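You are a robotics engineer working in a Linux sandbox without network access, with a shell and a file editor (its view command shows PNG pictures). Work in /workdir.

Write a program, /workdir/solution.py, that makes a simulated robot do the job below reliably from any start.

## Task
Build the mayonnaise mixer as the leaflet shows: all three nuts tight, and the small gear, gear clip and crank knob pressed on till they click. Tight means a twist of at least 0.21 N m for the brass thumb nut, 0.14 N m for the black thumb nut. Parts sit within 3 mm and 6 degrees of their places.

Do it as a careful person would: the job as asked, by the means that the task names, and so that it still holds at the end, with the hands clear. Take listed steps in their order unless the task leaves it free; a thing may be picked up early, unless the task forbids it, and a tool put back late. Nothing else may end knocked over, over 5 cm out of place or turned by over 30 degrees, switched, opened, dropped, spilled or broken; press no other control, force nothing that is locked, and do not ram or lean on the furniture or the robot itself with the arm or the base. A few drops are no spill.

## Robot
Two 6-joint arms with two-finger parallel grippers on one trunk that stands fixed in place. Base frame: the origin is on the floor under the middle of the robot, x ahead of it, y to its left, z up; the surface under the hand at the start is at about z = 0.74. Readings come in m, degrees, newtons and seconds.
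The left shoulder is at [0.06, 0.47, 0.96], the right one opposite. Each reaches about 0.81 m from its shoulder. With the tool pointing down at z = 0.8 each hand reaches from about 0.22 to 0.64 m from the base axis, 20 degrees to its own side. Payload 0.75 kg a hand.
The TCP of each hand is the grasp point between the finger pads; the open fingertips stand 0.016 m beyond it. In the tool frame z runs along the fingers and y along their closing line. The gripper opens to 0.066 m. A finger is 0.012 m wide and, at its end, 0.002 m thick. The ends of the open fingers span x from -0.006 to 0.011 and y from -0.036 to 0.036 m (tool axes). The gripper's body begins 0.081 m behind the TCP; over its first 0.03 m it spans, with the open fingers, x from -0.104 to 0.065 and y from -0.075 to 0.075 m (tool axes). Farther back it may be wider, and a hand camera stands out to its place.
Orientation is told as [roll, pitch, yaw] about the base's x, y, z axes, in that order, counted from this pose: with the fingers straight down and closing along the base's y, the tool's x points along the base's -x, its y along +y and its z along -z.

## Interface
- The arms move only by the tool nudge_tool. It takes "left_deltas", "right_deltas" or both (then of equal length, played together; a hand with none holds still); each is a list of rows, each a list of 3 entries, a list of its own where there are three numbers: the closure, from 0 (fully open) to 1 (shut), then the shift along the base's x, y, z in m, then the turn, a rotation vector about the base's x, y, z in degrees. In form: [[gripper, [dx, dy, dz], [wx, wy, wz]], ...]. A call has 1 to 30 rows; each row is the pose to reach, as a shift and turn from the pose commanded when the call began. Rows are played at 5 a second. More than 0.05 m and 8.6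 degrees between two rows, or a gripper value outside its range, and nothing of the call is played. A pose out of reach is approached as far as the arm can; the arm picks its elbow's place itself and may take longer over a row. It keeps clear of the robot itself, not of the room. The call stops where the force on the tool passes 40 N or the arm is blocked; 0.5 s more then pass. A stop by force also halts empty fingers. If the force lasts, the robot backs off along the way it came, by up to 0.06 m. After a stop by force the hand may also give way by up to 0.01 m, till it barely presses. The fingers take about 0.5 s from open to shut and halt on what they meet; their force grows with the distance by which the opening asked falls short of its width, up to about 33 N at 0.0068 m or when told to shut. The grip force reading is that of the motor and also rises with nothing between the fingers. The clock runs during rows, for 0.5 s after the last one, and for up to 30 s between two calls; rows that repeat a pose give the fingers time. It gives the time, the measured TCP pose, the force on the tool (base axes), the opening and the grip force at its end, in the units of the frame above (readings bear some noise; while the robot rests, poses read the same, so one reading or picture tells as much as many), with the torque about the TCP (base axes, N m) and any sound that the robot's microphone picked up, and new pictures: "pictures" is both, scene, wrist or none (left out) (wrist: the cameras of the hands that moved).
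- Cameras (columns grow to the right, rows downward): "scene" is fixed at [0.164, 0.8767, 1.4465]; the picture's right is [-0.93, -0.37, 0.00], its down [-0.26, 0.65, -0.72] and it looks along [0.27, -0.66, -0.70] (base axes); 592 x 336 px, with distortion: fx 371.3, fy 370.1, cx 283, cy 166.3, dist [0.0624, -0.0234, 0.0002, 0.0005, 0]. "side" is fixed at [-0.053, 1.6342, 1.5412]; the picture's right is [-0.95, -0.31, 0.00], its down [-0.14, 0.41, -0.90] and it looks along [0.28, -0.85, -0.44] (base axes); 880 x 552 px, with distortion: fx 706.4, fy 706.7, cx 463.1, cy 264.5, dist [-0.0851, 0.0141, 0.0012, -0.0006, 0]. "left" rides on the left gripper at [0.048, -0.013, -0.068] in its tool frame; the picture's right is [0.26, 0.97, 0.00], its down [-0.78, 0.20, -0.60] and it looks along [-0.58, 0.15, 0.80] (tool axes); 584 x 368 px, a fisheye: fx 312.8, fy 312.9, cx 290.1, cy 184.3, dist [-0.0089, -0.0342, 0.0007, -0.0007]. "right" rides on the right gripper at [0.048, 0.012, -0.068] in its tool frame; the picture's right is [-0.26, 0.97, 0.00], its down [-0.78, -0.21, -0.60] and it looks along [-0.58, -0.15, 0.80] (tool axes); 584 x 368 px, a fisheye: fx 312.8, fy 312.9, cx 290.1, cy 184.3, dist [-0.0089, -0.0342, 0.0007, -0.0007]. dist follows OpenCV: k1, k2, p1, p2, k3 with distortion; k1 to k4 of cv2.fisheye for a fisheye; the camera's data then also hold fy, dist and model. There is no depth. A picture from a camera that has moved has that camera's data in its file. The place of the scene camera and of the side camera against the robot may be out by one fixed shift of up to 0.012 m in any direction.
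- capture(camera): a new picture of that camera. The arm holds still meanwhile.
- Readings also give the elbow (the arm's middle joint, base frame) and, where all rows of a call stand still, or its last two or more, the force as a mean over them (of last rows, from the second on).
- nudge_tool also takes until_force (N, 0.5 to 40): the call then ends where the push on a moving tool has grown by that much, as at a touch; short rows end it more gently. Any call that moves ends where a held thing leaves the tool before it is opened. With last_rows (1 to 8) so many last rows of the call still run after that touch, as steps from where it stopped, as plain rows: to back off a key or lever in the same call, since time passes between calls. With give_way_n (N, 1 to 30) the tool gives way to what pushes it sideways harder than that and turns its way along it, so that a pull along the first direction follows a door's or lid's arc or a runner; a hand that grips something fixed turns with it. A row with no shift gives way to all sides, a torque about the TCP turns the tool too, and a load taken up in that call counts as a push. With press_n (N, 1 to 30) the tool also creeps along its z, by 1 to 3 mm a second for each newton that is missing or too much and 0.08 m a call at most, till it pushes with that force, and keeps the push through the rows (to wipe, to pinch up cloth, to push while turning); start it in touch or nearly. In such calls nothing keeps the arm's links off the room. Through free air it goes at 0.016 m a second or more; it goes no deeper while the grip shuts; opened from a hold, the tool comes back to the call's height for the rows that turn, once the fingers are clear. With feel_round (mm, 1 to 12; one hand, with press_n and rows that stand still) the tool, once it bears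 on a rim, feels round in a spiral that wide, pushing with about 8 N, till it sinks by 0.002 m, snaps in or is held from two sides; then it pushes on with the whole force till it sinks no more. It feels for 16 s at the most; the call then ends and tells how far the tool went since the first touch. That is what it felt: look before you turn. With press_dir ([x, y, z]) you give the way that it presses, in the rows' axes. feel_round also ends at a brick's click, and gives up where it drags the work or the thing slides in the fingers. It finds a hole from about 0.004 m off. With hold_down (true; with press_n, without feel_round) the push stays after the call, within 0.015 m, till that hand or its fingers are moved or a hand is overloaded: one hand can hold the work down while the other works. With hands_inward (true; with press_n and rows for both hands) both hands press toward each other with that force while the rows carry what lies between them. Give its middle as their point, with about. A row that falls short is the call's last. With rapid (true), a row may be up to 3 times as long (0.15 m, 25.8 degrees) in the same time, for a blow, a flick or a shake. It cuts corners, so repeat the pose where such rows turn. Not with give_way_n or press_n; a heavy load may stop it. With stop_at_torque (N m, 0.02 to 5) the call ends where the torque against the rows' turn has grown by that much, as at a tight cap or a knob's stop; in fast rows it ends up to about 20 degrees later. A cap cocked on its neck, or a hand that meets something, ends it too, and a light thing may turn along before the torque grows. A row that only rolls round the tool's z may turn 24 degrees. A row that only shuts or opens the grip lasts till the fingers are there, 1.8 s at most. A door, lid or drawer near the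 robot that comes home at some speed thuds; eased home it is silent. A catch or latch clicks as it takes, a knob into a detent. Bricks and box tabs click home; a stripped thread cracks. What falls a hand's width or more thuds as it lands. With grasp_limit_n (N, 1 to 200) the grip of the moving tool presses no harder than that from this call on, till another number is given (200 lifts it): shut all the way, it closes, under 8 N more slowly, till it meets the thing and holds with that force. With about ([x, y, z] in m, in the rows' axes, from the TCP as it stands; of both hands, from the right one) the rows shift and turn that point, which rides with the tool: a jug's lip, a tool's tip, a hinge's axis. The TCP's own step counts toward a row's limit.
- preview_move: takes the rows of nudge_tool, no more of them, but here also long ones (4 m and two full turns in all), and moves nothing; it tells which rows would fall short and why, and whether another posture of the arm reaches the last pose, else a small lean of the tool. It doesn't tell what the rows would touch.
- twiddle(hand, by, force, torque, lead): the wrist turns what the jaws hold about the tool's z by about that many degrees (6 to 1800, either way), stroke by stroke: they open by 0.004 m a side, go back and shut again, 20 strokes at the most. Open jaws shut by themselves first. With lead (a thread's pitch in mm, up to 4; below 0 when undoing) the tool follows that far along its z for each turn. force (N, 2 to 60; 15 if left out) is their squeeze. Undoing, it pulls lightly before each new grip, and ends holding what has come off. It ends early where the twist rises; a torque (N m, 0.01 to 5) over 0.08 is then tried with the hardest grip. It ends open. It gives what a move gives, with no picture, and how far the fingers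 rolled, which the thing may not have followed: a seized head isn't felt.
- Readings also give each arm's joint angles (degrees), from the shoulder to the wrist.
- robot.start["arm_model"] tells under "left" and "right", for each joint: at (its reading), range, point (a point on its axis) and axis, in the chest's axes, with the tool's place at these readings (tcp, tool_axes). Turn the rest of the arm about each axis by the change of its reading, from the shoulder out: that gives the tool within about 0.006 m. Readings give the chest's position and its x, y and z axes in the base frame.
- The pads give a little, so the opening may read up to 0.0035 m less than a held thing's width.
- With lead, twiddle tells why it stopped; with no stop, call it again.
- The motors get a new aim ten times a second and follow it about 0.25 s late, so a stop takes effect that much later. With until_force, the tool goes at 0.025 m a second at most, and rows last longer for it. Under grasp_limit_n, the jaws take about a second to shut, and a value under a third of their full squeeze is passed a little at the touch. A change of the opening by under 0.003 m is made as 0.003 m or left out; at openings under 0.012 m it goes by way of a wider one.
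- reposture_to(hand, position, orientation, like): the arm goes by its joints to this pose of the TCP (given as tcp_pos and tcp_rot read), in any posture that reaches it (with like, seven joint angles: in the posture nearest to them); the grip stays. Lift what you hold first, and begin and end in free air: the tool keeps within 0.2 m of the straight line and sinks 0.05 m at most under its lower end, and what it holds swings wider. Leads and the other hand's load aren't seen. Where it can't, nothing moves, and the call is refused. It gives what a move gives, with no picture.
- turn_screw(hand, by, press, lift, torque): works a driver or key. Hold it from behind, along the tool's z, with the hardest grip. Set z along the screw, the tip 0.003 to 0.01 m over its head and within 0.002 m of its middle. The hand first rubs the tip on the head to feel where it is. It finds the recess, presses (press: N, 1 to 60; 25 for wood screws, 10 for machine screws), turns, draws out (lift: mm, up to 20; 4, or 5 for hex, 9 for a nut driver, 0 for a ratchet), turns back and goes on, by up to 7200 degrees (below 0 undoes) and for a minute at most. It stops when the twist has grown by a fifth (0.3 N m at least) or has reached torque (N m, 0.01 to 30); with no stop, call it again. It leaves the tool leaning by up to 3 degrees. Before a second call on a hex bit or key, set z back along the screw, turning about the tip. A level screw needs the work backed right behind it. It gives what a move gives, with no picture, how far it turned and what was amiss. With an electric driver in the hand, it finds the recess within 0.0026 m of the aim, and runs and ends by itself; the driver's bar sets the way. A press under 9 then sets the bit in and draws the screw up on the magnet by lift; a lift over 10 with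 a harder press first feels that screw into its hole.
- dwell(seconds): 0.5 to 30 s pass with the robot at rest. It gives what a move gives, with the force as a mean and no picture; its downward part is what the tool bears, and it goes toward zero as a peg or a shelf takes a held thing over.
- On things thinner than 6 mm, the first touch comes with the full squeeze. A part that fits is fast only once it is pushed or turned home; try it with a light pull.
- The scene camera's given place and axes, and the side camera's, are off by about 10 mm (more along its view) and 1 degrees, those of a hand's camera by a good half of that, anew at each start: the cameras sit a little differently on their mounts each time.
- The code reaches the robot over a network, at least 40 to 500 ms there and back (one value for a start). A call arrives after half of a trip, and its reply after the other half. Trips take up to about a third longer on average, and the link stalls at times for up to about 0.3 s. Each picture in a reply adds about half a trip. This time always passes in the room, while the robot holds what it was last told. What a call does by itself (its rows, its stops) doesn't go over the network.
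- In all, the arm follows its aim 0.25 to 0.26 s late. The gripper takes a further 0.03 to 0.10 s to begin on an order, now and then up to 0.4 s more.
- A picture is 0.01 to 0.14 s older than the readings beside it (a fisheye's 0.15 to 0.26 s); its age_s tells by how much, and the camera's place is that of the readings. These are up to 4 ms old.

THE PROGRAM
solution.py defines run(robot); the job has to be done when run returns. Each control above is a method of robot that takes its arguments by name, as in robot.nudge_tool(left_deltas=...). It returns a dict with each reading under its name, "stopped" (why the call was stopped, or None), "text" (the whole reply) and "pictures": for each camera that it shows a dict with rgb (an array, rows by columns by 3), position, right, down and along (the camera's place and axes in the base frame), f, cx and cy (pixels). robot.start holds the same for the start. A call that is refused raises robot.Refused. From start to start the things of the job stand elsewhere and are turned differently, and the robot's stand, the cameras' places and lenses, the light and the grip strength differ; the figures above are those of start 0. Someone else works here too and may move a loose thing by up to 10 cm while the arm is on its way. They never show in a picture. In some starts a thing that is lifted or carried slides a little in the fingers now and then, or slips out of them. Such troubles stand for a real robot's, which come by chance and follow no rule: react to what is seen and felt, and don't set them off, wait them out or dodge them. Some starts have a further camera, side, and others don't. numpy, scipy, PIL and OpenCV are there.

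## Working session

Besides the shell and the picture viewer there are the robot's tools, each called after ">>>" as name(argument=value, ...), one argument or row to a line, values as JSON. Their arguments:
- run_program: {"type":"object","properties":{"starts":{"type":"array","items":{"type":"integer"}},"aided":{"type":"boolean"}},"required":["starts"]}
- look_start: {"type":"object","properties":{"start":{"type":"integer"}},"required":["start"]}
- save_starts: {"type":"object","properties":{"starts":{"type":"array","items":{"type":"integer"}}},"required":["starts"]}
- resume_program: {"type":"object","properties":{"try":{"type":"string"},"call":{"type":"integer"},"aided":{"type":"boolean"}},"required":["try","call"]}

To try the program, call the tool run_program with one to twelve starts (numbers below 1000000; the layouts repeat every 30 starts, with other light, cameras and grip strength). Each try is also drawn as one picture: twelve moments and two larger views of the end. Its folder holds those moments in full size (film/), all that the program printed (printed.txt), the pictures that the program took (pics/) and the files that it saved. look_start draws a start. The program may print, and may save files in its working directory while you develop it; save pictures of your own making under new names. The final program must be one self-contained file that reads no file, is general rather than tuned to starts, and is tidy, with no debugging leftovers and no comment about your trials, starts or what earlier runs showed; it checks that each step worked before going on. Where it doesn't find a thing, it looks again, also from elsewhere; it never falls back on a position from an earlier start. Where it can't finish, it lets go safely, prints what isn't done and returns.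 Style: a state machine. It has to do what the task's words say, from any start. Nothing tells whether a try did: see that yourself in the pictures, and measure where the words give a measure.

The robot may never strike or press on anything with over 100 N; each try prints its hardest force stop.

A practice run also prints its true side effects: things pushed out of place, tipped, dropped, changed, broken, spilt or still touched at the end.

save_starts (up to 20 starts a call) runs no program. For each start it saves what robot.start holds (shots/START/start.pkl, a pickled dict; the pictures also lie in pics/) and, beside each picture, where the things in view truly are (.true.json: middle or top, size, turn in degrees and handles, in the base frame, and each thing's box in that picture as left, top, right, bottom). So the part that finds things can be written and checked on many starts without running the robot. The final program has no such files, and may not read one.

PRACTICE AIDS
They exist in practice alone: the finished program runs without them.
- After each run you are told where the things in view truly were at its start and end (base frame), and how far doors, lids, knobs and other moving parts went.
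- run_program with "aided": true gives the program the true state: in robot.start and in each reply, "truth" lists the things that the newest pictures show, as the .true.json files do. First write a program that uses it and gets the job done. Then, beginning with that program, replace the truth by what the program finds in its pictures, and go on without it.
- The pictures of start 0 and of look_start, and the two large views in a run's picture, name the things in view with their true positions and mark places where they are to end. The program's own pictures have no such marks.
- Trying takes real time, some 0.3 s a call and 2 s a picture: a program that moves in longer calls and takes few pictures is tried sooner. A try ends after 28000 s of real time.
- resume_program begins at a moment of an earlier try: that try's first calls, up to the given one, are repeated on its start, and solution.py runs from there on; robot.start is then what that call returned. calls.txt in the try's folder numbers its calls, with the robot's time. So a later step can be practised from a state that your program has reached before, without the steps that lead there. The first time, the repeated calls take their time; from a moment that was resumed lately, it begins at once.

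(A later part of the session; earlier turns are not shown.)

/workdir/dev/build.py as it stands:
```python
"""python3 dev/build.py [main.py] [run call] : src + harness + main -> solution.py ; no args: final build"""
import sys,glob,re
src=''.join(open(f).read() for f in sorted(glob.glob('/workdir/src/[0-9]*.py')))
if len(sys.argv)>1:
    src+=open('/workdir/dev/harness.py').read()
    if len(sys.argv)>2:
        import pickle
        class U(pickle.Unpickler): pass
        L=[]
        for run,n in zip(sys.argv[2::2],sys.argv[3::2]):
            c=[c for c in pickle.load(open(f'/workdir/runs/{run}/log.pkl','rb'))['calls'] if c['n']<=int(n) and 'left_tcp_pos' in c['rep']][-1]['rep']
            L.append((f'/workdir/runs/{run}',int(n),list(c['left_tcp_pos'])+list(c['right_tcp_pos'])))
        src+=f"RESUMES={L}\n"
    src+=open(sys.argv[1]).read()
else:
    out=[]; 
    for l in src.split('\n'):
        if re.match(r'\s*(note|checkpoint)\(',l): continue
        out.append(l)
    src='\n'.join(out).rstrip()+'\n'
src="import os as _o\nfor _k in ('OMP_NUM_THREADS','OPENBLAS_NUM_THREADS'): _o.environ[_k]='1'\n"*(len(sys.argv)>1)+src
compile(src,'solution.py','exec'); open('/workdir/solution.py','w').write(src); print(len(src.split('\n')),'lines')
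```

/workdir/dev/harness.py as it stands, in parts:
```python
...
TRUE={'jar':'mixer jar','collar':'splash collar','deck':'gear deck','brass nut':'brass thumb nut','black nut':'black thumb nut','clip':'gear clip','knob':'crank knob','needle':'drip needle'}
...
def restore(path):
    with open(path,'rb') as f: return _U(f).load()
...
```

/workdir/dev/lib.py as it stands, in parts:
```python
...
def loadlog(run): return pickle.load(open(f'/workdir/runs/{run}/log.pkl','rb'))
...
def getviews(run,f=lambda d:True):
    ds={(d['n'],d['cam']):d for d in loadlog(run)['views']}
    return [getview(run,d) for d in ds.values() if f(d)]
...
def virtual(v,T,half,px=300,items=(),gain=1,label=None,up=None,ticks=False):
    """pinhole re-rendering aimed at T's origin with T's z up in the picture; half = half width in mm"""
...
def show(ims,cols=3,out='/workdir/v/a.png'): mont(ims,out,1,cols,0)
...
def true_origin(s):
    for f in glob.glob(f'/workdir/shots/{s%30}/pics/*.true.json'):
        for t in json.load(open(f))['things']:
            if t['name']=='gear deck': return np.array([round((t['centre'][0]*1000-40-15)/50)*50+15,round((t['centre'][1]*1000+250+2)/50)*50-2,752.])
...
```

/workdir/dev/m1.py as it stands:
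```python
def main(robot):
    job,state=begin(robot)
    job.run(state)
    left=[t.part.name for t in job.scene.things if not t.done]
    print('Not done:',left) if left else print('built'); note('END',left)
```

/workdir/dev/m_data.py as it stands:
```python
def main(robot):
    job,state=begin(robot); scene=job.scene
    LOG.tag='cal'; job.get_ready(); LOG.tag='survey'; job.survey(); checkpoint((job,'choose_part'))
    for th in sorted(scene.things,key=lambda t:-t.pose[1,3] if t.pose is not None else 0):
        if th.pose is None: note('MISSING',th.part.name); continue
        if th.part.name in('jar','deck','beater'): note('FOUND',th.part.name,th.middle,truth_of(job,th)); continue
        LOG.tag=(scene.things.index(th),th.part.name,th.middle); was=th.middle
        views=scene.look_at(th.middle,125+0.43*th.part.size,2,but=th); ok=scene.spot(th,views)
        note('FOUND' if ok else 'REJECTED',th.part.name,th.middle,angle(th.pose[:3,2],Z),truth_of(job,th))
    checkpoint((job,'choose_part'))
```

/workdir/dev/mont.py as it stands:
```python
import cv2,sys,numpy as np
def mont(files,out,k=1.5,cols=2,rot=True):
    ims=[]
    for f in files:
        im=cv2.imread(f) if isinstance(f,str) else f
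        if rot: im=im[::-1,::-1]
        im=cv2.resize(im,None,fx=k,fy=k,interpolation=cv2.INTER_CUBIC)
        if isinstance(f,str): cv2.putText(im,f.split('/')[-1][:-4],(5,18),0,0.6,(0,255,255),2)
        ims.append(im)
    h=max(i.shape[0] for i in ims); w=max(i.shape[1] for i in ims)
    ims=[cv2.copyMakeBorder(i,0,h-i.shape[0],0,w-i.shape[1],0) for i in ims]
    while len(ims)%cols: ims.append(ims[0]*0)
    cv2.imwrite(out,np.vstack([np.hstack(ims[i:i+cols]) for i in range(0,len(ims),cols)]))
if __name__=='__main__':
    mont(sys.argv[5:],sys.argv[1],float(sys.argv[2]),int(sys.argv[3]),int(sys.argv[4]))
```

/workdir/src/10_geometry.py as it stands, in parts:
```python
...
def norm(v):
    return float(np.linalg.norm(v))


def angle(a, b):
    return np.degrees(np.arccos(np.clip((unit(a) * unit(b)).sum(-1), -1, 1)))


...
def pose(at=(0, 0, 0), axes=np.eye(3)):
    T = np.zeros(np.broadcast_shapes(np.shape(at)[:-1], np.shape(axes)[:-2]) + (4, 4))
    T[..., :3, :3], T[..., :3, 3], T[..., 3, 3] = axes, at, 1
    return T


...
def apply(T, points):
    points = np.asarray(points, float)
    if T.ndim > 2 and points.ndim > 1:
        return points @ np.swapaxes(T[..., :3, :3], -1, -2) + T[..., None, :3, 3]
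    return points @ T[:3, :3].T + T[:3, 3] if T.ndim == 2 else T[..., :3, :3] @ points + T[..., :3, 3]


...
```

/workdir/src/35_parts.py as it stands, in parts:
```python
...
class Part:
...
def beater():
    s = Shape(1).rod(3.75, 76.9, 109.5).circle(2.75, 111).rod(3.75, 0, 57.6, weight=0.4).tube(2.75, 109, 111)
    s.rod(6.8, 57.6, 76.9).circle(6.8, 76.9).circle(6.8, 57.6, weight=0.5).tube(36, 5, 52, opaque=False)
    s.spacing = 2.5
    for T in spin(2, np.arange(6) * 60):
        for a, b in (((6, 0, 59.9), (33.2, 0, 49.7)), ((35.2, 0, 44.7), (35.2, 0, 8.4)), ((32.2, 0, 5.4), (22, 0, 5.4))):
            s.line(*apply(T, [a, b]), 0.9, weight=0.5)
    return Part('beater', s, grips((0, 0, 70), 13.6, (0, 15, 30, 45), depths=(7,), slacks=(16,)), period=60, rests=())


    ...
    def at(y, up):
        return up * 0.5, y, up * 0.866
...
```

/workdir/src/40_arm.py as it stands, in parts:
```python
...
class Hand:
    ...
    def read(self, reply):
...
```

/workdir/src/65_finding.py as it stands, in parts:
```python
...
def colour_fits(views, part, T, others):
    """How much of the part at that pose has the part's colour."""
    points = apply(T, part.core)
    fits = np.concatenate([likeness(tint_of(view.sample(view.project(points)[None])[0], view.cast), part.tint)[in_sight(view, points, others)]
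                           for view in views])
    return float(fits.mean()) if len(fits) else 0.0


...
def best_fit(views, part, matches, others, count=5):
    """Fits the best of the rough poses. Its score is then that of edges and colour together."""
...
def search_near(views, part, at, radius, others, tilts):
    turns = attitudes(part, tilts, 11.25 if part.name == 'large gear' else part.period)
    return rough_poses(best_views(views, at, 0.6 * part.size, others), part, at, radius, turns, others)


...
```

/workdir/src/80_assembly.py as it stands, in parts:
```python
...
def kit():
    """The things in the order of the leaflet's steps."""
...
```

>>> run_program(
  starts=[36,37],
  aided=true,
)

```text
start 36: the program ran to its end; ended at 245 s after 69 calls; force stops 0; side effects: none; picture: runs/019_start36/film.png
truly, at the start (base frame, m): mixer jar middle [0.525, 0.088, 0.789], turned -90.0 degrees; beater middle [0.337, 0.089, 0.808], turned 65.0 degrees; splash collar middle [0.549, 0.226, 0.759], turned 86.0 degrees; gear deck middle [0.504, -0.352, 0.785], turned -90.0 degrees; middle gear middle [0.721, -0.383, 0.745], turned -5.0 degrees; large gear middle [0.334, -0.264, 0.763], turned -1.0 degrees; oil dripper middle [0.312, 0.232, 0.778], turned -36.0 degrees; drip needle middle [0.38, 0.206, 0.758], turned 162.0 degrees; lemon dripper middle [0.333, 0.284, 0.778], turned 87.0 degrees; drip needle middle [0.314, 0.165, 0.758], turned -118.0 degrees; brass thumb nut middle [0.334, -0.432, 0.759], turned -92.0 degrees; brass thumb nut middle [0.356, -0.511, 0.753], turned -67.0 degrees; small gear middle [0.624, -0.365, 0.75], turned -25.0 degrees; gear clip middle [0.367, -0.155, 0.759], turned -157.0 degrees; black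 thumb nut middle [0.34, -0.102, 0.759], turned -90.0 degrees; crank knob middle [0.34, -0.037, 0.781], turned -90.0 degrees
truly, at the end (base frame, m): mixer jar middle [0.525, 0.088, 0.789], turned -90.0 degrees; beater middle [0.337, 0.089, 0.808], turned 65.0 degrees; splash collar middle [0.549, 0.226, 0.759], turned 86.0 degrees; gear deck middle [0.504, -0.352, 0.785], turned -90.0 degrees; middle gear middle [0.721, -0.383, 0.745], turned -5.0 degrees; large gear middle [0.334, -0.264, 0.763], turned -1.0 degrees; oil dripper middle [0.312, 0.232, 0.778], turned -36.0 degrees; drip needle middle [0.38, 0.206, 0.758], turned 162.0 degrees; lemon dripper middle [0.333, 0.284, 0.778], turned 87.0 degrees; drip needle middle [0.314, 0.165, 0.758], turned -118.0 degrees; brass thumb nut middle [0.334, -0.432, 0.759], turned -92.0 degrees; brass thumb nut middle [0.356, -0.511, 0.753], turned -67.0 degrees; small gear middle [0.624, -0.365, 0.75], turned -25.0 degrees; gear clip middle [0.367, -0.155, 0.759], turned -157.0 degrees; black thumb nut middle [0.34, -0.102, 0.759], turned -90.0 degrees; crank knob middle [0.34, -0.037, 0.781], turned -90.0 degrees

start 37: the program ran to its end; ended at 279 s after 71 calls; force stops 0; side effects: none; picture: runs/019_start37/film.png
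truly, at the start (base frame, m): mixer jar middle [0.575, 0.188, 0.789], turned -90.0 degrees; beater middle [0.375, 0.151, 0.808], turned -66.0 degrees; splash collar middle [0.56, 0.316, 0.759], turned 1.0 degrees; gear deck middle [0.555, -0.252, 0.785], turned -90.0 degrees; middle gear middle [0.611, -0.304, 0.757], turned 99.0 degrees; large gear middle [0.42, -0.194, 0.763], turned 0.0 degrees; oil dripper middle [0.46, 0.422, 0.766], turned -148.0 degrees; drip needle middle [0.466, 0.285, 0.758], turned -113.0 degrees; lemon dripper middle [0.421, 0.271, 0.778], turned 75.0 degrees; drip needle middle [0.347, 0.4, 0.754], turned 20.0 degrees; brass thumb nut middle [0.346, -0.084, 0.759], turned -53.0 degrees; brass thumb nut middle [0.367, -0.412, 0.75], turned 159.0 degrees; small gear middle [0.595, -0.174, 0.762], turned -90.0 degrees; gear clip middle [0.413, -0.089, 0.759], turned 5.0 degrees; black thumb nut middle [0.407, -0.041, 0.759], turned -150.0 degrees; crank knob middle [0.407, 0.075, 0.762], turned 148.0 degrees
truly, at the end (base frame, m): mixer jar middle [0.575, 0.188, 0.789], turned -90.0 degrees; beater middle [0.375, 0.151, 0.808], turned -66.0 degrees; splash collar middle [0.56, 0.316, 0.759], turned 1.0 degrees; gear deck middle [0.555, -0.252, 0.785], turned -90.0 degrees; middle gear middle [0.611, -0.304, 0.757], turned 99.0 degrees; large gear middle [0.42, -0.194, 0.763], turned 0.0 degrees; oil dripper middle [0.46, 0.422, 0.766], turned -148.0 degrees; drip needle middle [0.466, 0.285, 0.758], turned -113.0 degrees; lemon dripper middle [0.421, 0.271, 0.778], turned 75.0 degrees; drip needle middle [0.347, 0.4, 0.754], turned 20.0 degrees; brass thumb nut middle [0.346, -0.084, 0.759], turned -53.0 degrees; brass thumb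 nut middle [0.367, -0.412, 0.75], turned 159.0 degrees; small gear middle [0.595, -0.174, 0.762], turned -90.0 degrees; gear clip middle [0.413, -0.089, 0.759], turned 5.0 degrees; black thumb nut middle [0.407, -0.041, 0.759], turned -150.0 degrees; crank knob middle [0.407, 0.075, 0.762], turned 148.0 degrees
```

```bash
cd /workdir
for r in 019_start36 019_start37; do grep -v -E "sight|calibration" runs/$r/log.txt | cut -c1-150 | sed 's/cpu[0-9]*//' ; done | grep -v -E "claim.*True" | head -70
```

```text
[42 125s ] leaflet 0.81 [208.8   23.04  -8.49] 5.7
[42 125s ] claim clip 0.54 [ 160.93 -263.03   -2.57] False
[42 125s ] claim needle 0.48 [ 236.81 -179.82   -2.75] False
[42 125s ] claim needle 0.41 [-159.19  220.78   15.3 ] False
[42 125s ] claim clip 0.41 [-164.27  221.56    8.46] False
[42 125s ] claim black nut 0.4 [ 155.09 -266.24   -0.3 ] False
[42 125s ] claim clip 0.39 [-86.75 328.63   6.6 ] False
[42 125s ] claim clip 0.38 [-170.88  276.66    7.72] False
[42 125s ] claim needle 0.37 [-98.41 -52.79   8.2 ] False
[42 125s ] claim needle 0.35 [-161.97  195.77   17.27] False
[42 125s ] claim black nut 0.33 [-184.08  256.02    0.31] False
[42 125s ] claim needle 0.32 [ 158.15 -263.32    9.2 ] False
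[42 125s ] claim clip 0.31 [ 234.64 -179.93   -6.03] False
[44 160s ] spot lemon dripper 0.85 458 [ 0.64  0.06 -2.15] 0.39 -2.18
[44 160s ] FOUND lemon dripper [-131.55  386.12   32.2 ] 0.0 TRUE [-132  386   26] z [ 0 53] tilt 0
[46 165s ] spot oil dripper 0.91 459 [ 1.42  0.41 -2.25] 0.17 -2.27
[46 165s ] FOUND oil dripper [-152.06  333.92   32.2 ] 0.0 TRUE [-153  334   26] z [ 0 53] tilt 0
[48 172s ] spot collar 0.9 751 [-0.16 -0.21 -0.22] 0.17 -0.37
[48 172s ] FOUND collar [ 84.73 327.61   8.98] 0.0 TRUE [ 84 328   7] z [ 0 14] tilt 0
[50 178s ] spot needle 0.63 406 [ 0.4  -0.2  -0.44] 84.73 -0.43
[50 178s ] FOUND needle [-86.23 329.05   8.25] 84.73 TRUE [-85 308   6] z [-8 19] tilt 83
[52 186s ] spot needle 0.58 406 [ 0.19 -1.28  0.67] 84.15 0.28
[52 186s ] FOUND needle [-170.25  275.5     8.  ] 84.15 TRUE [-151  267    6] z [-8 19] tilt 83
[52 186s ] FOUND jar [ 62.31 191.7   14.67] TRUE [ 60 190  37] z [ 0 75] tilt 0
[52 186s ] FOUND beater [-128.04  191.6    59.74] TRUE [-128  191   56] z [  0 112] tilt 0
[54 194s ] spot knob 0.63 444 [ 2.9  -0.29  1.24] 0.29 1.19
[54 194s ] FOUND knob [-123.7    65.65   27.94] 0.0 TRUE [-125   65   29] z [ 3 55] tilt 0
[57 205s ] spot black nut 0.55 341 [ 0.83 -0.69  5.94] 1.7 0.4
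[57 205s ] FOUND black nut [-125.36    0.43    9.33] 0.0 TRUE [-125    0    7] z [ 0 15] tilt 0
[59 212s ] spot clip 0.56 365 [0.5  0.65 0.57] 0.63 0.48
[59 212s ] FOUND clip [-98.12 -52.77   5.97] 0.0 TRUE [-98 -53   7] z [ 0 14] tilt 0
[61 217s ] spot large gear 0.62 852 [0.81 0.94 0.58] 0.37 0.31
[61 217s ] FOUND large gear [-131.15 -161.48    6.11] 0.0 TRUE [-131 -162   11] z [ 0 23] tilt 0
[61 217s ] FOUND deck [   8.47 -250.87   16.46] TRUE [  39 -250   33] z [12 54] tilt 0
[63 225s ] spot small gear 0.74 441 [ 0.39  0.06 -0.5 ] 0.44 -0.62
[63 225s ] FOUND small gear [ 158.91 -263.98   -4.39] 0.0 TRUE [ 159 -263   -2] z [-12   9] tilt 0
[65 232s ] spot middle gear 0.8 423 [-0.3  -0.06  0.6 ] 0.47 0.42
[65 232s ] FOUND middle gear [ 255.92 -282.78   -7.15] 0.0 TRUE [ 256 -281   -7] z [-12  -2] tilt 0
[67 240s ] spot brass nut 0.44 367 [ 0.86  1.   -0.32] 0.44 -0.38
[67 240s ] FOUND brass nut [-131.95 -330.2     9.44] 0.0 TRUE [-131 -330    7] z [ 0 15] tilt 0
[69 245s ] spot brass nut 0.54 378 [1.21 0.94 0.71] 54.43 0.66
[69 245s ] FOUND brass nut [-109.52 -410.13    2.24] 54.43 TRUE [-109 -409    1] z [-18  20] tilt 54
[44 144s ] leaflet 0.82 [161.06  -2.09  -8.5 ] 0.37
[44 144s ] claim needle 0.59 [-161.98  383.34    6.82] False
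[44 144s ] claim needle 0.49 [-102.24  -86.93    7.94] False
[44 144s ] claim clip 0.45 [  81.53 -172.75    7.14] False
[44 144s ] claim needle 0.41 [-171.17  160.43    8.33] False
[44 144s ] claim clip 0.38 [-161.63  382.55    7.05] False
[44 144s ] claim small gear 0.36 [-165.57  380.11    3.84] False
[44 144s ] claim clip 0.36 [-70.63 296.86   5.97] False
[44 144s ] claim needle 0.35 [ 220.46 -221.84   -3.9 ] False
[44 144s ] claim clip 0.35 [-182.18  164.19   -2.61] False
[44 144s ] claim black nut 0.29 [-164.17  386.59   11.21] False
[44 144s ] claim clip 0.29 [-104.89  -36.5     7.43] False
[44 144s ] claim black nut 0.26 [  78.01 -176.16   10.51] False
[44 144s ] claim clip 0.26 [ 177.26 -215.67   -3.25] False
[44 144s ] claim beater 0.37 [ 203.8  -209.21   48.56] False
[46 180s ] spot oil dripper 0.91 460 [-1.55 -0.86 -3.33] 0.68 -3.38
[46 180s ] FOUND oil dripper [-57.31 424.28  20.2 ] 0.0 TRUE [-55 424  14] z [-12  41] tilt 0
[48 187s ] spot collar 0.61 750 [ 0.99  0.26 -1.96] 0.36 -2.26
[48 187s ] FOUND collar [ 43.7  318.13   8.98] 0.0 TRUE [ 45 318   7] z [ 0 14] tilt 0
[50 193s ] spot needle 0.53 403 [ 0.33 -0.26  0.06] 84.21 0.16
[50 193s ] FOUND needle [-70.14 296.1    7.89] 84.21 TRUE [-49 287   6] z [-6 17] tilt 83
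[52 198s ] spot lemon dripper 0.88 460 [-0.5  -0.91 -2.16] 0.65 -2.22
[52 198s ] FOUND lemon dripper [-95.32 272.93  32.2 ] 0.0 TRUE [-94 273  26] z [ 0 53] tilt 0
[52 198s ] FOUND jar [ 59.22 191.53  14.67] TRUE [ 60 190  37] z [ 0 75] tilt 0
[52 198s ] FOUND beater [-141.45  153.83   57.36] TRUE [-140  153   56] z [  0 112] tilt 0
[54 206s ] spot knob 0.6 468 [ 0.8  -1.23 -1.87] 85.01 -1.58
[54 206s ] FOUND knob [-108.25   73.77   10.78] 85.01 TRUE [-108   77   10] z [-5 26] tilt 85
[56 212s ] spot black nut 0.39 334 [ 0.19 -0.53 10.51] 2.45 -0.04
```

```bash
cd /workdir && export OMP_NUM_THREADS=1 OPENBLAS_NUM_THREADS=1 && sed -i 's/depths=(7,), slacks=(16,)), period=60, rests=())/depths=(7,), slacks=(16,)), period=60, tumbles=(9,))/' src/35_parts.py && cat > dev/data_sum.py <<'E'
"""data_sum.py runs... : compares the poses found in m_data runs with the truth"""
exec(open('/workdir/dev/lib.py').read())
import re
for run in sys.argv[1:]:
    st=int(run.split('start')[1]); O=true_origin(st); txt=open(f'runs/{run}/log.txt').read(); log=loadlog(run)
    if 'Traceback' in txt: print(st,'CRASH',txt.strip().split('\n')[-1]); continue
    job,_=restore(sorted(glob.glob(f'runs/{run}/ck/*.pkl'),key=lambda f:int(os.path.basename(f)[:-4]))[-1])
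    out=[]; sc=[(m[0],float(m[1])) for m in re.findall(r'spot ([a-z ]+) ([\d.]+) ',txt)]
    for th in job.scene.things:
        if th.pose is None: out.append('MISSING '+th.part.name); continue
        c=apply(th.pose,(0,0,th.part.shape.skin[:,2].max()/2)); ts=[t for cl in log['calls'] for t in cl['rep'].get('truth',[]) if t['name']==TRUE.get(th.part.name,th.part.name)]
        t=min(ts[::-1],key=lambda t:norm(np.array(t['centre'])*1000-O-c)); d=norm(np.array(t['centre'])*1000-O-c); a=angle(th.pose[:3,2],Z)
        if th.part.name!='deck' and (d>4 or abs(a-t['tilt'])>5): out.append(f"{th.part.name} off {d:.0f} tilt {a:.0f}/{t['tilt']}")
    lf=re.search(r'leaflet ([\d.]+) \[(.*?)\] (\S+)',txt)
    print(st,'leaf',lf[1],np.array(lf[2].split(),float).astype(int)[:2],int(float(lf[3])),'cloth',len(job.scene.clutter)-1,'low:',*[f'{n} {s}' for n,s in sc if s<0.47],'|',*out)
E
python3 dev/data_sum.py 019_start36 019_start37; python3 dev/build.py dev/m_data.py
```

```text
36 leaf 0.81 [208  23] 5 cloth 1 low: brass nut 0.44 |
37 leaf 0.82 [161  -2] 0 cloth 1 low: black nut 0.39 needle 0.27 | black nut off 10 tilt 7/0 needle off 548 tilt 110/83
2136 lines
```

>>> run_program(
  starts=[38,39,40,41,42,43,44,45,46,47,48],
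  aided=true,
)

```text
start 38: the program ran to its end; ended at 265 s after 69 calls; force stops 0; side effects: none; picture: runs/020_start38/film.png
truly, at the start (base frame, m): mixer jar middle [0.54, 0.239, 0.789], turned 73.0 degrees; beater middle [0.351, 0.238, 0.81], turned -122.0 degrees; splash collar middle [0.594, 0.454, 0.754], turned 64.0 degrees; gear deck middle [0.505, -0.202, 0.785], turned -90.0 degrees; middle gear middle [0.544, -0.25, 0.757], turned -44.0 degrees; large gear middle [0.349, -0.142, 0.763], turned -90.0 degrees; oil dripper middle [0.286, 0.503, 0.755], turned -3.0 degrees; drip needle middle [0.331, 0.404, 0.758], turned 109.0 degrees; lemon dripper middle [0.43, 0.369, 0.778], turned -72.0 degrees; drip needle middle [0.447, 0.576, 0.752], turned -36.0 degrees; brass thumb nut middle [0.3, -0.266, 0.759], turned 96.0 degrees; brass thumb nut middle [0.296, -0.317, 0.759], turned -161.0 degrees; small gear middle [0.559, -0.382, 0.75], turned -161.0 degrees; gear clip middle [0.34, -0.017, 0.759], turned -90.0 degrees; black thumb nut middle [0.358, 0.027, 0.759], turned -155.0 degrees; crank knob middle [0.34, 0.113, 0.781], turned -90.0 degrees
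truly, at the end (base frame, m): mixer jar middle [0.54, 0.239, 0.789], turned 73.0 degrees; beater middle [0.351, 0.238, 0.81], turned -122.0 degrees; splash collar middle [0.594, 0.454, 0.754], turned 64.0 degrees; gear deck middle [0.505, -0.202, 0.785], turned -90.0 degrees; middle gear middle [0.544, -0.25, 0.757], turned -44.0 degrees; large gear middle [0.349, -0.142, 0.763], turned -90.0 degrees; oil dripper middle [0.286, 0.503, 0.755], turned -3.0 degrees; drip needle middle [0.331, 0.404, 0.758], turned 109.0 degrees; lemon dripper middle [0.43, 0.369, 0.778], turned -72.0 degrees; drip needle middle [0.447, 0.576, 0.752], turned -36.0 degrees; brass thumb nut middle [0.3, -0.266, 0.759], turned 96.0 degrees; brass thumb nut middle [0.296, -0.317, 0.759], turned -161.0 degrees; small gear middle [0.559, -0.382, 0.75], turned -161.0 degrees; gear clip middle [0.34, -0.017, 0.759], turned -90.0 degrees; black thumb nut middle [0.358, 0.027, 0.759], turned -155.0 degrees; crank knob middle [0.34, 0.113, 0.781], turned -90.0 degrees

start 39: the program ran to its end; ended at 257 s after 69 calls; force stops 0; side effects: none; picture: runs/020_start39/film.png
truly, at the start (base frame, m): mixer jar middle [0.525, 0.038, 0.789], turned -90.0 degrees; beater middle [0.341, 0.022, 0.808], turned 164.0 degrees; splash collar middle [0.538, 0.23, 0.759], turned 103.0 degrees; gear deck middle [0.505, -0.402, 0.785], turned -90.0 degrees; middle gear middle [0.594, -0.556, 0.754], turned -46.0 degrees; large gear middle [0.349, -0.342, 0.763], turned -90.0 degrees; oil dripper middle [0.312, 0.267, 0.766], turned 20.0 degrees; drip needle middle [0.378, 0.116, 0.758], turned 18.0 degrees; lemon dripper middle [0.364, 0.244, 0.778], turned -117.0 degrees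; drip needle middle [0.32, 0.095, 0.758], turned 166.0 degrees; brass thumb nut middle [0.419, -0.549, 0.759], turned -32.0 degrees; brass thumb nut middle [0.359, -0.543, 0.759], turned 19.0 degrees; small gear middle [0.545, -0.324, 0.762], turned -90.0 degrees; gear clip middle [0.36, -0.051, 0.759], turned 113.0 degrees; black thumb nut middle [0.35, -0.134, 0.759], turned 8.0 degrees; crank knob middle [0.34, -0.087, 0.781], turned -90.0 degrees
truly, at the end (base frame, m): mixer jar middle [0.525, 0.038, 0.789], turned -90.0 degrees; beater middle [0.341, 0.022, 0.808], turned 164.0 degrees; splash collar middle [0.538, 0.23, 0.759], turned 103.0 degrees; gear deck middle [0.505, -0.402, 0.785], turned -90.0 degrees; middle gear middle [0.594, -0.556, 0.754], turned -46.0 degrees; large gear middle [0.349, -0.342, 0.763], turned -90.0 degrees; oil dripper middle [0.312, 0.267, 0.766], turned 20.0 degrees; drip needle middle [0.378, 0.116, 0.758], turned 18.0 degrees; lemon dripper middle [0.391, 0.152, 0.766], turned -165.0 degrees; drip needle middle [0.32, 0.095, 0.758], turned 166.0 degrees; brass thumb nut middle [0.419, -0.549, 0.759], turned -32.0 degrees; brass thumb nut middle [0.359, -0.543, 0.759], turned 19.0 degrees; small gear middle [0.545, -0.324, 0.762], turned -90.0 degrees; gear clip middle [0.36, -0.051, 0.759], turned 113.0 degrees; black thumb nut middle [0.35, -0.134, 0.759], turned 8.0 degrees; crank knob middle [0.34, -0.087, 0.781], turned -90.0 degrees

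start 40: the program ran to its end; ended at 278 s after 69 calls; force stops 0; side effects: none; picture: runs/020_start40/film.png
truly, at the start (base frame, m): mixer jar middle [0.525, 0.088, 0.789], turned -90.0 degrees; beater middle [0.329, 0.085, 0.808], turned 91.0 degrees; splash collar middle [0.525, 0.233, 0.759], turned -90.0 degrees; gear deck middle [0.505, -0.352, 0.785], turned -90.0 degrees; middle gear middle [0.606, -0.479, 0.753], turned -160.0 degrees; large gear middle [0.349, -0.292, 0.763], turned -90.0 degrees; oil dripper middle [0.386, 0.196, 0.778], turned -138.0 degrees; drip needle middle [0.387, 0.248, 0.758], turned 157.0 degrees; lemon dripper middle [0.488, 0.325, 0.766], turned -164.0 degrees; drip needle middle [0.334, 0.341, 0.746], turned -11.0 degrees; brass thumb nut middle [0.379, -0.498, 0.759], turned -94.0 degrees; brass thumb nut middle [0.443, -0.488, 0.759], turned -72.0 degrees; small gear middle [0.633, -0.365, 0.75], turned 107.0 degrees; gear clip middle [0.355, -0.166, 0.759], turned -159.0 degrees; black thumb nut middle [0.34, -0.102, 0.759], turned -90.0 degrees; crank knob middle [0.335, -0.001, 0.762], turned 173.0 degrees
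truly, at the end (base frame, m): mixer jar middle [0.525, 0.088, 0.789], turned -90.0 degrees; beater middle [0.329, 0.085, 0.808], turned 91.0 degrees; splash collar middle [0.525, 0.233, 0.759], turned -90.0 degrees; gear deck middle [0.505, -0.352, 0.785], turned -90.0 degrees; middle gear middle [0.606, -0.479, 0.753], turned -160.0 degrees; large gear middle [0.349, -0.292, 0.763], turned -90.0 degrees; oil dripper middle [0.386, 0.196, 0.778], turned -138.0 degrees; drip needle middle [0.387, 0.248, 0.758], turned 157.0 degrees; lemon dripper middle [0.488, 0.325, 0.766], turned -164.0 degrees; drip needle middle [0.334, 0.341, 0.746], turned -11.0 degrees; brass thumb nut middle [0.379, -0.498, 0.759], turned -94.0 degrees; brass thumb nut middle [0.443, -0.488, 0.759], turned -72.0 degrees; small gear middle [0.633, -0.365, 0.75], turned 107.0 degrees; gear clip middle [0.355, -0.166, 0.759], turned -159.0 degrees; black thumb nut middle [0.34, -0.102, 0.759], turned -90.0 degrees; crank knob middle [0.335, -0.001, 0.762], turned 173.0 degrees

start 41: the program ran to its end; ended at 279 s after 69 calls; force stops 0; side effects: none; picture: runs/020_start41/film.png
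truly, at the start (base frame, m): mixer jar middle [0.55, 0.179, 0.789], turned 5.0 degrees; beater middle [0.385, 0.178, 0.808], turned -90.0 degrees; splash collar middle [0.586, 0.365, 0.757], turned -134.0 degrees; gear deck middle [0.505, -0.252, 0.785], turned -90.0 degrees; middle gear middle [0.575, -0.361, 0.757], turned -81.0 degrees; large gear middle [0.349, -0.192, 0.763], turned -90.0 degrees; oil dripper middle [0.329, 0.433, 0.766], turned 106.0 degrees; drip needle middle [0.397, 0.296, 0.758], turned -76.0 degrees; lemon dripper middle [0.403, 0.368, 0.778], turned 92.0 degrees; drip needle middle [0.302, 0.31, 0.757], turned -70.0 degrees; brass thumb nut middle [0.373, -0.401, 0.759], turned 153.0 degrees; brass thumb nut middle [0.328, -0.342, 0.759], turned 52.0 degrees; small gear middle [0.617, -0.271, 0.75], turned -16.0 degrees; gear clip middle [0.359, -0.046, 0.759], turned 112.0 degrees; black thumb nut middle [0.34, -0.002, 0.759], turned -90.0 degrees; crank knob middle [0.358, 0.047, 0.762], turned 79.0 degrees
truly, at the end (base frame, m): mixer jar middle [0.55, 0.179, 0.789], turned 5.0 degrees; beater middle [0.385, 0.178, 0.808], turned -90.0 degrees; splash collar middle [0.586, 0.365, 0.757], turned -134.0 degrees; gear deck middle [0.505, -0.252, 0.785], turned -90.0 degrees; middle gear middle [0.575, -0.361, 0.757], turned -81.0 degrees; large gear middle [0.349, -0.192, 0.763], turned -90.0 degrees; oil dripper middle [0.329, 0.433, 0.766], turned 106.0 degrees; drip needle middle [0.397, 0.296, 0.758], turned -76.0 degrees; lemon dripper middle [0.403, 0.368, 0.778], turned 92.0 degrees; drip needle middle [0.302, 0.31, 0.757], turned -70.0 degrees; brass thumb nut middle [0.373, -0.401, 0.759], turned 153.0 degrees; brass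 thumb nut middle [0.328, -0.342, 0.759], turned 52.0 degrees; small gear middle [0.617, -0.271, 0.75], turned -16.0 degrees; gear clip middle [0.359, -0.046, 0.759], turned 112.0 degrees; black thumb nut middle [0.34, -0.002, 0.759], turned -90.0 degrees; crank knob middle [0.358, 0.047, 0.762], turned 79.0 degrees

start 42: the program ran to its end; ended at 309 s after 70 calls; force stops 0; side effects: none; picture: runs/020_start42/film.png
truly, at the start (base frame, m): mixer jar middle [0.559, 0.19, 0.789], turned 155.0 degrees; beater middle [0.387, 0.16, 0.808], turned 10.0 degrees; splash collar middle [0.626, 0.357, 0.755], turned 37.0 degrees; gear deck middle [0.555, -0.302, 0.785], turned -90.0 degrees; middle gear middle [0.708, -0.278, 0.745], turned 117.0 degrees; large gear middle [0.415, -0.258, 0.763], turned 88.0 degrees; oil dripper middle [0.485, 0.32, 0.778], turned 55.0 degrees; drip needle middle [0.37, 0.246, 0.758], turned -8.0 degrees; lemon dripper middle [0.385, 0.396, 0.755], turned -178.0 degrees; drip needle middle [0.349, 0.295, 0.757], turned 164.0 degrees; brass thumb nut middle [0.382, -0.382, 0.759], turned 106.0 degrees; brass thumb nut middle [0.489, -0.446, 0.759], turned -2.0 degrees; small gear middle [0.595, -0.224, 0.762], turned -90.0 degrees; gear clip middle [0.413, -0.118, 0.759], turned 165.0 degrees; black thumb nut middle [0.39, -0.052, 0.759], turned -90.0 degrees; crank knob middle [0.498, 0.087, 0.763], turned 94.0 degrees
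truly, at the end (base frame, m): mixer jar middle [0.559, 0.19, 0.789], turned 155.0 degrees; beater middle [0.387, 0.16, 0.808], turned 10.0 degrees; splash collar middle [0.626, 0.357, 0.755], turned 37.0 degrees; gear deck middle [0.555, -0.302, 0.785], turned -90.0 degrees; middle gear middle [0.708, -0.278, 0.745], turned 117.0 degrees; large gear middle [0.415, -0.258, 0.763], turned 88.0 degrees; oil dripper middle [0.485, 0.32, 0.778], turned 55.0 degrees; drip needle middle [0.37, 0.246, 0.758], turned -8.0 degrees; lemon dripper middle [0.385, 0.396, 0.755], turned -178.0 degrees; drip needle middle [0.349, 0.295, 0.757], turned 164.0 degrees; brass thumb nut middle [0.382, -0.382, 0.759], turned 106.0 degrees; brass thumb nut middle [0.489, -0.446, 0.759], turned -2.0 degrees; small gear middle [0.595, -0.224, 0.762], turned -90.0 degrees; gear clip middle [0.413, -0.118, 0.759], turned 165.0 degrees; black thumb nut middle [0.39, -0.052, 0.759], turned -90.0 degrees; crank knob middle [0.498, 0.087, 0.763], turned 94.0 degrees

start 43: the program ran to its end; ended at 272 s after 69 calls; force stops 0; side effects: none; picture: runs/020_start43/film.png
truly, at the start (base frame, m): mixer jar middle [0.575, 0.138, 0.789], turned -90.0 degrees; beater middle [0.429, 0.105, 0.808], turned -173.0 degrees; splash collar middle [0.62, 0.283, 0.759], turned 179.0 degrees; gear deck middle [0.555, -0.302, 0.785], turned -90.0 degrees; middle gear middle [0.663, -0.362, 0.751], turned -47.0 degrees; large gear middle [0.399, -0.242, 0.763], turned -90.0 degrees; oil dripper middle [0.415, 0.387, 0.766], turned -100.0 degrees; drip needle middle [0.504, 0.291, 0.758], turned -116.0 degrees; lemon dripper middle [0.492, 0.385, 0.766], turned -44.0 degrees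; drip needle middle [0.439, 0.297, 0.758], turned 152.0 degrees; brass thumb nut middle [0.357, -0.14, 0.759], turned 73.0 degrees; brass thumb nut middle [0.438, -0.353, 0.759], turned -7.0 degrees; small gear middle [0.595, -0.224, 0.762], turned -90.0 degrees; gear clip middle [0.393, -0.094, 0.759], turned -173.0 degrees; black thumb nut middle [0.39, -0.052, 0.759], turned -90.0 degrees; crank knob middle [0.392, 0.001, 0.762], turned 91.0 degrees
truly, at the end (base frame, m): mixer jar middle [0.575, 0.138, 0.789], turned -90.0 degrees; beater middle [0.429, 0.105, 0.808], turned -173.0 degrees; splash collar middle [0.62, 0.283, 0.759], turned 179.0 degrees; gear deck middle [0.555, -0.302, 0.785], turned -90.0 degrees; middle gear middle [0.663, -0.362, 0.751], turned -47.0 degrees; large gear middle [0.399, -0.242, 0.763], turned -90.0 degrees; oil dripper middle [0.415, 0.387, 0.766], turned -100.0 degrees; drip needle middle [0.504, 0.291, 0.758], turned -116.0 degrees; lemon dripper middle [0.492, 0.385, 0.766], turned -44.0 degrees; drip needle middle [0.439, 0.297, 0.758], turned 152.0 degrees; brass thumb nut middle [0.357, -0.14, 0.759], turned 73.0 degrees; brass thumb nut middle [0.438, -0.353, 0.759], turned -7.0 degrees; small gear middle [0.595, -0.224, 0.762], turned -90.0 degrees; gear clip middle [0.402, -0.161, 0.759], turned -172.0 degrees; black thumb nut middle [0.39, -0.052, 0.759], turned -90.0 degrees; crank knob middle [0.392, 0.001, 0.762], turned 91.0 degrees

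start 44: the program ran to its end; ended at 265 s after 70 calls; force stops 0; side effects: none; picture: runs/020_start44/film.png
truly, at the start (base frame, m): mixer jar middle [0.525, 0.188, 0.789], turned -90.0 degrees; beater middle [0.361, 0.176, 0.808], turned 163.0 degrees; splash collar middle [0.542, 0.402, 0.758], turned 120.0 degrees; gear deck middle [0.505, -0.252, 0.785], turned -90.0 degrees; middle gear middle [0.599, -0.378, 0.755], turned 48.0 degrees; large gear middle [0.352, -0.173, 0.763], turned 99.0 degrees; oil dripper middle [0.519, 0.286, 0.778], turned 180.0 degrees; drip needle middle [0.316, 0.308, 0.758], turned 20.0 degrees; lemon dripper middle [0.315, 0.352, 0.778], turned 156.0 degrees; drip needle middle [0.351, 0.253, 0.758], turned 140.0 degrees; brass thumb nut middle [0.319, -0.355, 0.759], turned -176.0 degrees; brass thumb nut middle [0.427, -0.41, 0.754], turned -26.0 degrees; small gear middle [0.636, -0.273, 0.75], turned 172.0 degrees; gear clip middle [0.34, -0.067, 0.759], turned -90.0 degrees; black thumb nut middle [0.357, -0.023, 0.759], turned -159.0 degrees; crank knob middle [0.358, 0.086, 0.763], turned -83.0 degrees
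truly, at the end (base frame, m): mixer jar middle [0.525, 0.188, 0.789], turned -90.0 degrees; beater middle [0.361, 0.176, 0.808], turned 163.0 degrees; splash collar middle [0.542, 0.402, 0.758], turned 120.0 degrees; gear deck middle [0.505, -0.252, 0.785], turned -90.0 degrees; middle gear middle [0.599, -0.378, 0.755], turned 48.0 degrees; large gear middle [0.352, -0.173, 0.763], turned 99.0 degrees; oil dripper middle [0.519, 0.286, 0.778], turned 180.0 degrees; drip needle middle [0.316, 0.308, 0.758], turned 20.0 degrees; lemon dripper middle [0.315, 0.352, 0.778], turned 156.0 degrees; drip needle middle [0.351, 0.253, 0.758], turned 140.0 degrees; brass thumb nut middle [0.319, -0.355, 0.759], turned -176.0 degrees; brass thumb nut middle [0.427, -0.41, 0.754], turned -26.0 degrees; small gear middle [0.636, -0.273, 0.75], turned 172.0 degrees; gear clip middle [0.34, -0.067, 0.759], turned -90.0 degrees; black thumb nut middle [0.357, -0.023, 0.759], turned -159.0 degrees; crank knob middle [0.358, 0.086, 0.763], turned -83.0 degrees

start 45: the program ran to its end; ended at 291 s after 71 calls; force stops 0; side effects: none; picture: runs/020_start45/film.png
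truly, at the start (base frame, m): mixer jar middle [0.536, 0.142, 0.789], turned -90.0 degrees; beater middle [0.375, 0.109, 0.808], turned 97.0 degrees; splash collar middle [0.536, 0.33, 0.759], turned 51.0 degrees; gear deck middle [0.505, -0.302, 0.785], turned -90.0 degrees; middle gear middle [0.598, -0.403, 0.756], turned -112.0 degrees; large gear middle [0.349, -0.242, 0.763], turned -90.0 degrees; oil dripper middle [0.306, 0.315, 0.778], turned -66.0 degrees; drip needle middle [0.448, 0.217, 0.758], turned 94.0 degrees; lemon dripper middle [0.393, 0.259, 0.778], turned 170.0 degrees; drip needle middle [0.306, 0.237, 0.758], turned 11.0 degrees; brass thumb nut middle [0.464, -0.438, 0.759], turned 146.0 degrees; brass thumb nut middle [0.373, -0.46, 0.753], turned 153.0 degrees; small gear middle [0.545, -0.224, 0.762], turned -90.0 degrees; gear clip middle [0.34, -0.117, 0.759], turned -90.0 degrees; black thumb nut middle [0.34, -0.052, 0.759], turned -90.0 degrees; crank knob middle [0.34, 0.013, 0.781], turned -90.0 degrees
truly, at the end (base frame, m): mixer jar middle [0.536, 0.142, 0.789], turned -90.0 degrees; beater middle [0.375, 0.109, 0.808], turned 97.0 degrees; splash collar middle [0.536, 0.33, 0.759], turned 51.0 degrees; gear deck middle [0.505, -0.302, 0.785], turned -90.0 degrees; middle gear middle [0.598, -0.403, 0.756], turned -112.0 degrees; large gear middle [0.349, -0.242, 0.763], turned -90.0 degrees; oil dripper middle [0.306, 0.315, 0.778], turned -66.0 degrees; drip needle middle [0.448, 0.217, 0.758], turned 94.0 degrees; lemon dripper middle [0.393, 0.259, 0.778], turned 170.0 degrees; drip needle middle [0.306, 0.237, 0.758], turned 11.0 degrees; brass thumb nut middle [0.464, -0.438, 0.759], turned 146.0 degrees; brass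 thumb nut middle [0.373, -0.46, 0.753], turned 153.0 degrees; small gear middle [0.545, -0.224, 0.762], turned -90.0 degrees; gear clip middle [0.34, -0.117, 0.759], turned -90.0 degrees; black thumb nut middle [0.34, -0.052, 0.759], turned -90.0 degrees; crank knob middle [0.34, 0.013, 0.781], turned -90.0 degrees

start 46: the program ran to its end; ended at 287 s after 70 calls; force stops 0; side effects: none; picture: runs/020_start46/film.png
truly, at the start (base frame, m): mixer jar middle [0.475, 0.188, 0.789], turned -90.0 degrees; beater middle [0.335, 0.178, 0.808], turned -90.0 degrees; splash collar middle [0.512, 0.333, 0.759], turned 97.0 degrees; gear deck middle [0.455, -0.252, 0.785], turned -90.0 degrees; middle gear middle [0.537, -0.353, 0.757], turned 138.0 degrees; large gear middle [0.313, -0.172, 0.763], turned 9.0 degrees; oil dripper middle [0.404, 0.355, 0.778], turned -123.0 degrees; drip needle middle [0.382, 0.402, 0.77], turned 100.0 degrees; lemon dripper middle [0.325, 0.451, 0.754], turned -3.0 degrees; drip needle middle [0.283, 0.25, 0.758], turned -142.0 degrees; brass thumb nut middle [0.339, -0.366, 0.759], turned -149.0 degrees; brass thumb nut middle [0.395, -0.396, 0.759], turned 50.0 degrees; small gear middle [0.454, -0.415, 0.756], turned 163.0 degrees; gear clip middle [0.29, -0.067, 0.759], turned -90.0 degrees; black thumb nut middle [0.29, -0.002, 0.759], turned -90.0 degrees; crank knob middle [0.29, 0.063, 0.781], turned -90.0 degrees
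truly, at the end (base frame, m): mixer jar middle [0.475, 0.188, 0.789], turned -90.0 degrees; beater middle [0.335, 0.178, 0.808], turned -90.0 degrees; splash collar middle [0.512, 0.333, 0.759], turned 97.0 degrees; gear deck middle [0.455, -0.252, 0.785], turned -90.0 degrees; middle gear middle [0.537, -0.353, 0.757], turned 138.0 degrees; large gear middle [0.313, -0.172, 0.763], turned 9.0 degrees; oil dripper middle [0.404, 0.355, 0.778], turned -123.0 degrees; drip needle middle [0.382, 0.402, 0.77], turned 100.0 degrees; lemon dripper middle [0.325, 0.451, 0.754], turned -3.0 degrees; drip needle middle [0.283, 0.25, 0.758], turned -142.0 degrees; brass thumb nut middle [0.339, -0.366, 0.759], turned -149.0 degrees; brass thumb nut middle [0.395, -0.396, 0.759], turned 50.0 degrees; small gear middle [0.454, -0.415, 0.756], turned 163.0 degrees; gear clip middle [0.29, -0.067, 0.759], turned -90.0 degrees; black thumb nut middle [0.29, -0.002, 0.759], turned -90.0 degrees; crank knob middle [0.29, 0.063, 0.781], turned -90.0 degrees

start 47: the program ran to its end; ended at 273 s after 71 calls; force stops 0; side effects: none; picture: runs/020_start47/film.png
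truly, at the start (base frame, m): mixer jar middle [0.525, 0.188, 0.789], turned -90.0 degrees; beater middle [0.371, 0.182, 0.808], turned 159.0 degrees; splash collar middle [0.557, 0.372, 0.759], turned 155.0 degrees; gear deck middle [0.505, -0.252, 0.785], turned -90.0 degrees; middle gear middle [0.559, -0.307, 0.757], turned 95.0 degrees; large gear middle [0.343, -0.256, 0.763], turned 81.0 degrees; oil dripper middle [0.41, 0.273, 0.779], turned -90.0 degrees; drip needle middle [0.432, 0.375, 0.758], turned 41.0 degrees; lemon dripper middle [0.315, 0.385, 0.778], turned 21.0 degrees; drip needle middle [0.329, 0.295, 0.758], turned 105.0 degrees; brass thumb nut middle [0.371, -0.351, 0.759], turned -178.0 degrees; brass thumb nut middle [0.312, -0.399, 0.759], turned 95.0 degrees; small gear middle [0.53, -0.4, 0.762], turned 120.0 degrees; gear clip middle [0.344, -0.09, 0.759], turned -46.0 degrees; black thumb nut middle [0.34, -0.002, 0.759], turned -90.0 degrees; crank knob middle [0.34, 0.063, 0.781], turned -90.0 degrees
truly, at the end (base frame, m): mixer jar middle [0.525, 0.188, 0.789], turned -90.0 degrees; beater middle [0.371, 0.182, 0.808], turned 159.0 degrees; splash collar middle [0.557, 0.372, 0.759], turned 155.0 degrees; gear deck middle [0.505, -0.252, 0.785], turned -90.0 degrees; middle gear middle [0.559, -0.307, 0.757], turned 95.0 degrees; large gear middle [0.343, -0.256, 0.763], turned 81.0 degrees; oil dripper middle [0.41, 0.273, 0.779], turned -90.0 degrees; drip needle middle [0.432, 0.375, 0.758], turned 41.0 degrees; lemon dripper middle [0.315, 0.385, 0.778], turned 21.0 degrees; drip needle middle [0.329, 0.295, 0.758], turned 105.0 degrees; brass thumb nut middle [0.371, -0.351, 0.759], turned -178.0 degrees; brass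 thumb nut middle [0.312, -0.399, 0.759], turned 95.0 degrees; small gear middle [0.53, -0.4, 0.762], turned 120.0 degrees; gear clip middle [0.344, -0.09, 0.759], turned -46.0 degrees; black thumb nut middle [0.34, -0.002, 0.759], turned -90.0 degrees; crank knob middle [0.34, 0.063, 0.781], turned -90.0 degrees

start 48: the program ran to its end; ended at 260 s after 69 calls; force stops 0; side effects: none; picture: runs/020_start48/film.png
truly, at the start (base frame, m): mixer jar middle [0.575, 0.188, 0.789], turned -90.0 degrees; beater middle [0.375, 0.135, 0.808], turned 43.0 degrees; splash collar middle [0.549, 0.336, 0.759], turned 92.0 degrees; gear deck middle [0.555, -0.252, 0.785], turned -90.0 degrees; middle gear middle [0.603, -0.381, 0.757], turned 48.0 degrees; large gear middle [0.399, -0.192, 0.763], turned -90.0 degrees; oil dripper middle [0.355, 0.249, 0.778], turned -76.0 degrees; drip needle middle [0.376, 0.406, 0.753], turned 113.0 degrees; lemon dripper middle [0.434, 0.388, 0.778], turned -64.0 degrees; drip needle middle [0.41, 0.335, 0.758], turned 25.0 degrees; brass thumb nut middle [0.41, -0.28, 0.759], turned 34.0 degrees; brass thumb nut middle [0.354, -0.297, 0.759], turned -114.0 degrees; small gear middle [0.595, -0.174, 0.762], turned -90.0 degrees; gear clip middle [0.39, -0.067, 0.759], turned -90.0 degrees; black thumb nut middle [0.39, -0.002, 0.759], turned -90.0 degrees; crank knob middle [0.39, 0.063, 0.781], turned -90.0 degrees
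truly, at the end (base frame, m): mixer jar middle [0.575, 0.188, 0.789], turned -90.0 degrees; beater middle [0.375, 0.135, 0.808], turned 43.0 degrees; splash collar middle [0.549, 0.336, 0.759], turned 92.0 degrees; gear deck middle [0.555, -0.252, 0.785], turned -90.0 degrees; middle gear middle [0.603, -0.381, 0.757], turned 48.0 degrees; large gear middle [0.399, -0.192, 0.763], turned -90.0 degrees; oil dripper middle [0.355, 0.249, 0.778], turned -76.0 degrees; drip needle middle [0.376, 0.406, 0.753], turned 113.0 degrees; lemon dripper middle [0.434, 0.388, 0.778], turned -64.0 degrees; drip needle middle [0.41, 0.335, 0.758], turned 25.0 degrees; brass thumb nut middle [0.41, -0.28, 0.759], turned 34.0 degrees; brass thumb nut middle [0.354, -0.297, 0.759], turned -114.0 degrees; small gear middle [0.595, -0.174, 0.762], turned -90.0 degrees; gear clip middle [0.39, -0.067, 0.759], turned -90.0 degrees; black thumb nut middle [0.39, -0.002, 0.759], turned -90.0 degrees; crank knob middle [0.39, 0.063, 0.781], turned -90.0 degrees
```

```bash
cd /workdir && export OMP_NUM_THREADS=1 OPENBLAS_NUM_THREADS=1 && python3 dev/data_sum.py $(cd runs; ls -d 020_*)
```

```text
38 leaf 0.86 [202  93] 2 cloth 1 low: needle 0.46 | needle off 569 tilt 105/83
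39 leaf 0.77 [219   3] -15 cloth 1 low: lemon dripper 0.01 needle 0.34 knob 0.46 needle 0.32 | needle off 516 tilt 103/83
40 leaf 0.8 [161  80] 0 cloth 1 low: needle 0.38 | needle off 547 tilt 106/83
41 leaf 0.75 [207 -47] -3 cloth 1 low: needle 0.28 | MISSING beater needle off 632 tilt 112/83
42 leaf 0.83 [210  54] -8 cloth 1 low: needle 0.29 | needle off 571 tilt 111/83
43 leaf 0.81 [202 -16] -3 cloth 1 low: clip 0.0 needle 0.34 | needle off 610 tilt 105/83
44 leaf 0.49 [198 125] -5 cloth 1 low: needle 0.29 | needle off 467 tilt 102/83
45 leaf 0.88 [177 -52] 1 cloth 1 low: knob 0.14 | knob off 589 tilt 90/0
46 leaf 0.85 [164 -77] 3 cloth 1 low: needle 0.21 needle 0.38 | MISSING beater needle off 630 tilt 103/83
47 leaf 0.73 [212  40] 6 cloth 1 low: | knob off 4 tilt 0/0
48 leaf 0.83 [228  -9] -7 cloth 1 low: black nut 0.44 brass nut 0.42 |
```

```bash
cd /workdir && export OMP_NUM_THREADS=1 OPENBLAS_NUM_THREADS=1 && cat > dev/t.py <<'E'
exec(open('/workdir/dev/lib.py').read())
VERBOSE=False
ims=[]
for run,k in (('020_start38',15),('020_start40',15),('020_start39',14),('020_start39',15),('020_start46',14),('020_start46',15),('019_start37',10),('020_start48',4),('020_start48',5),('020_start45',11)):
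    vs=getviews(run,lambda d:isinstance(d['tag'],tuple) and d['tag'][0]==k and len(d['tag'])==3); P=kit()[k].part; at=vs[0].d['tag'][2]
    f=best_fit(vs,P,search_near(vs,P,at,12,[],P.tilts),[])
    ims.append(virtual(vs[0],pose(apply(f.pose,P.middle)),55,300,[(P.shape,f.pose)],gain=1.4,label=f'{run[-2:]} {f.score:.2f} col {colour_fits(vs,P,f.pose,[]):.2f} {at.astype(int)}'))
show(ims,5)
E
python3 dev/t.py
```

```text
(no output)
```

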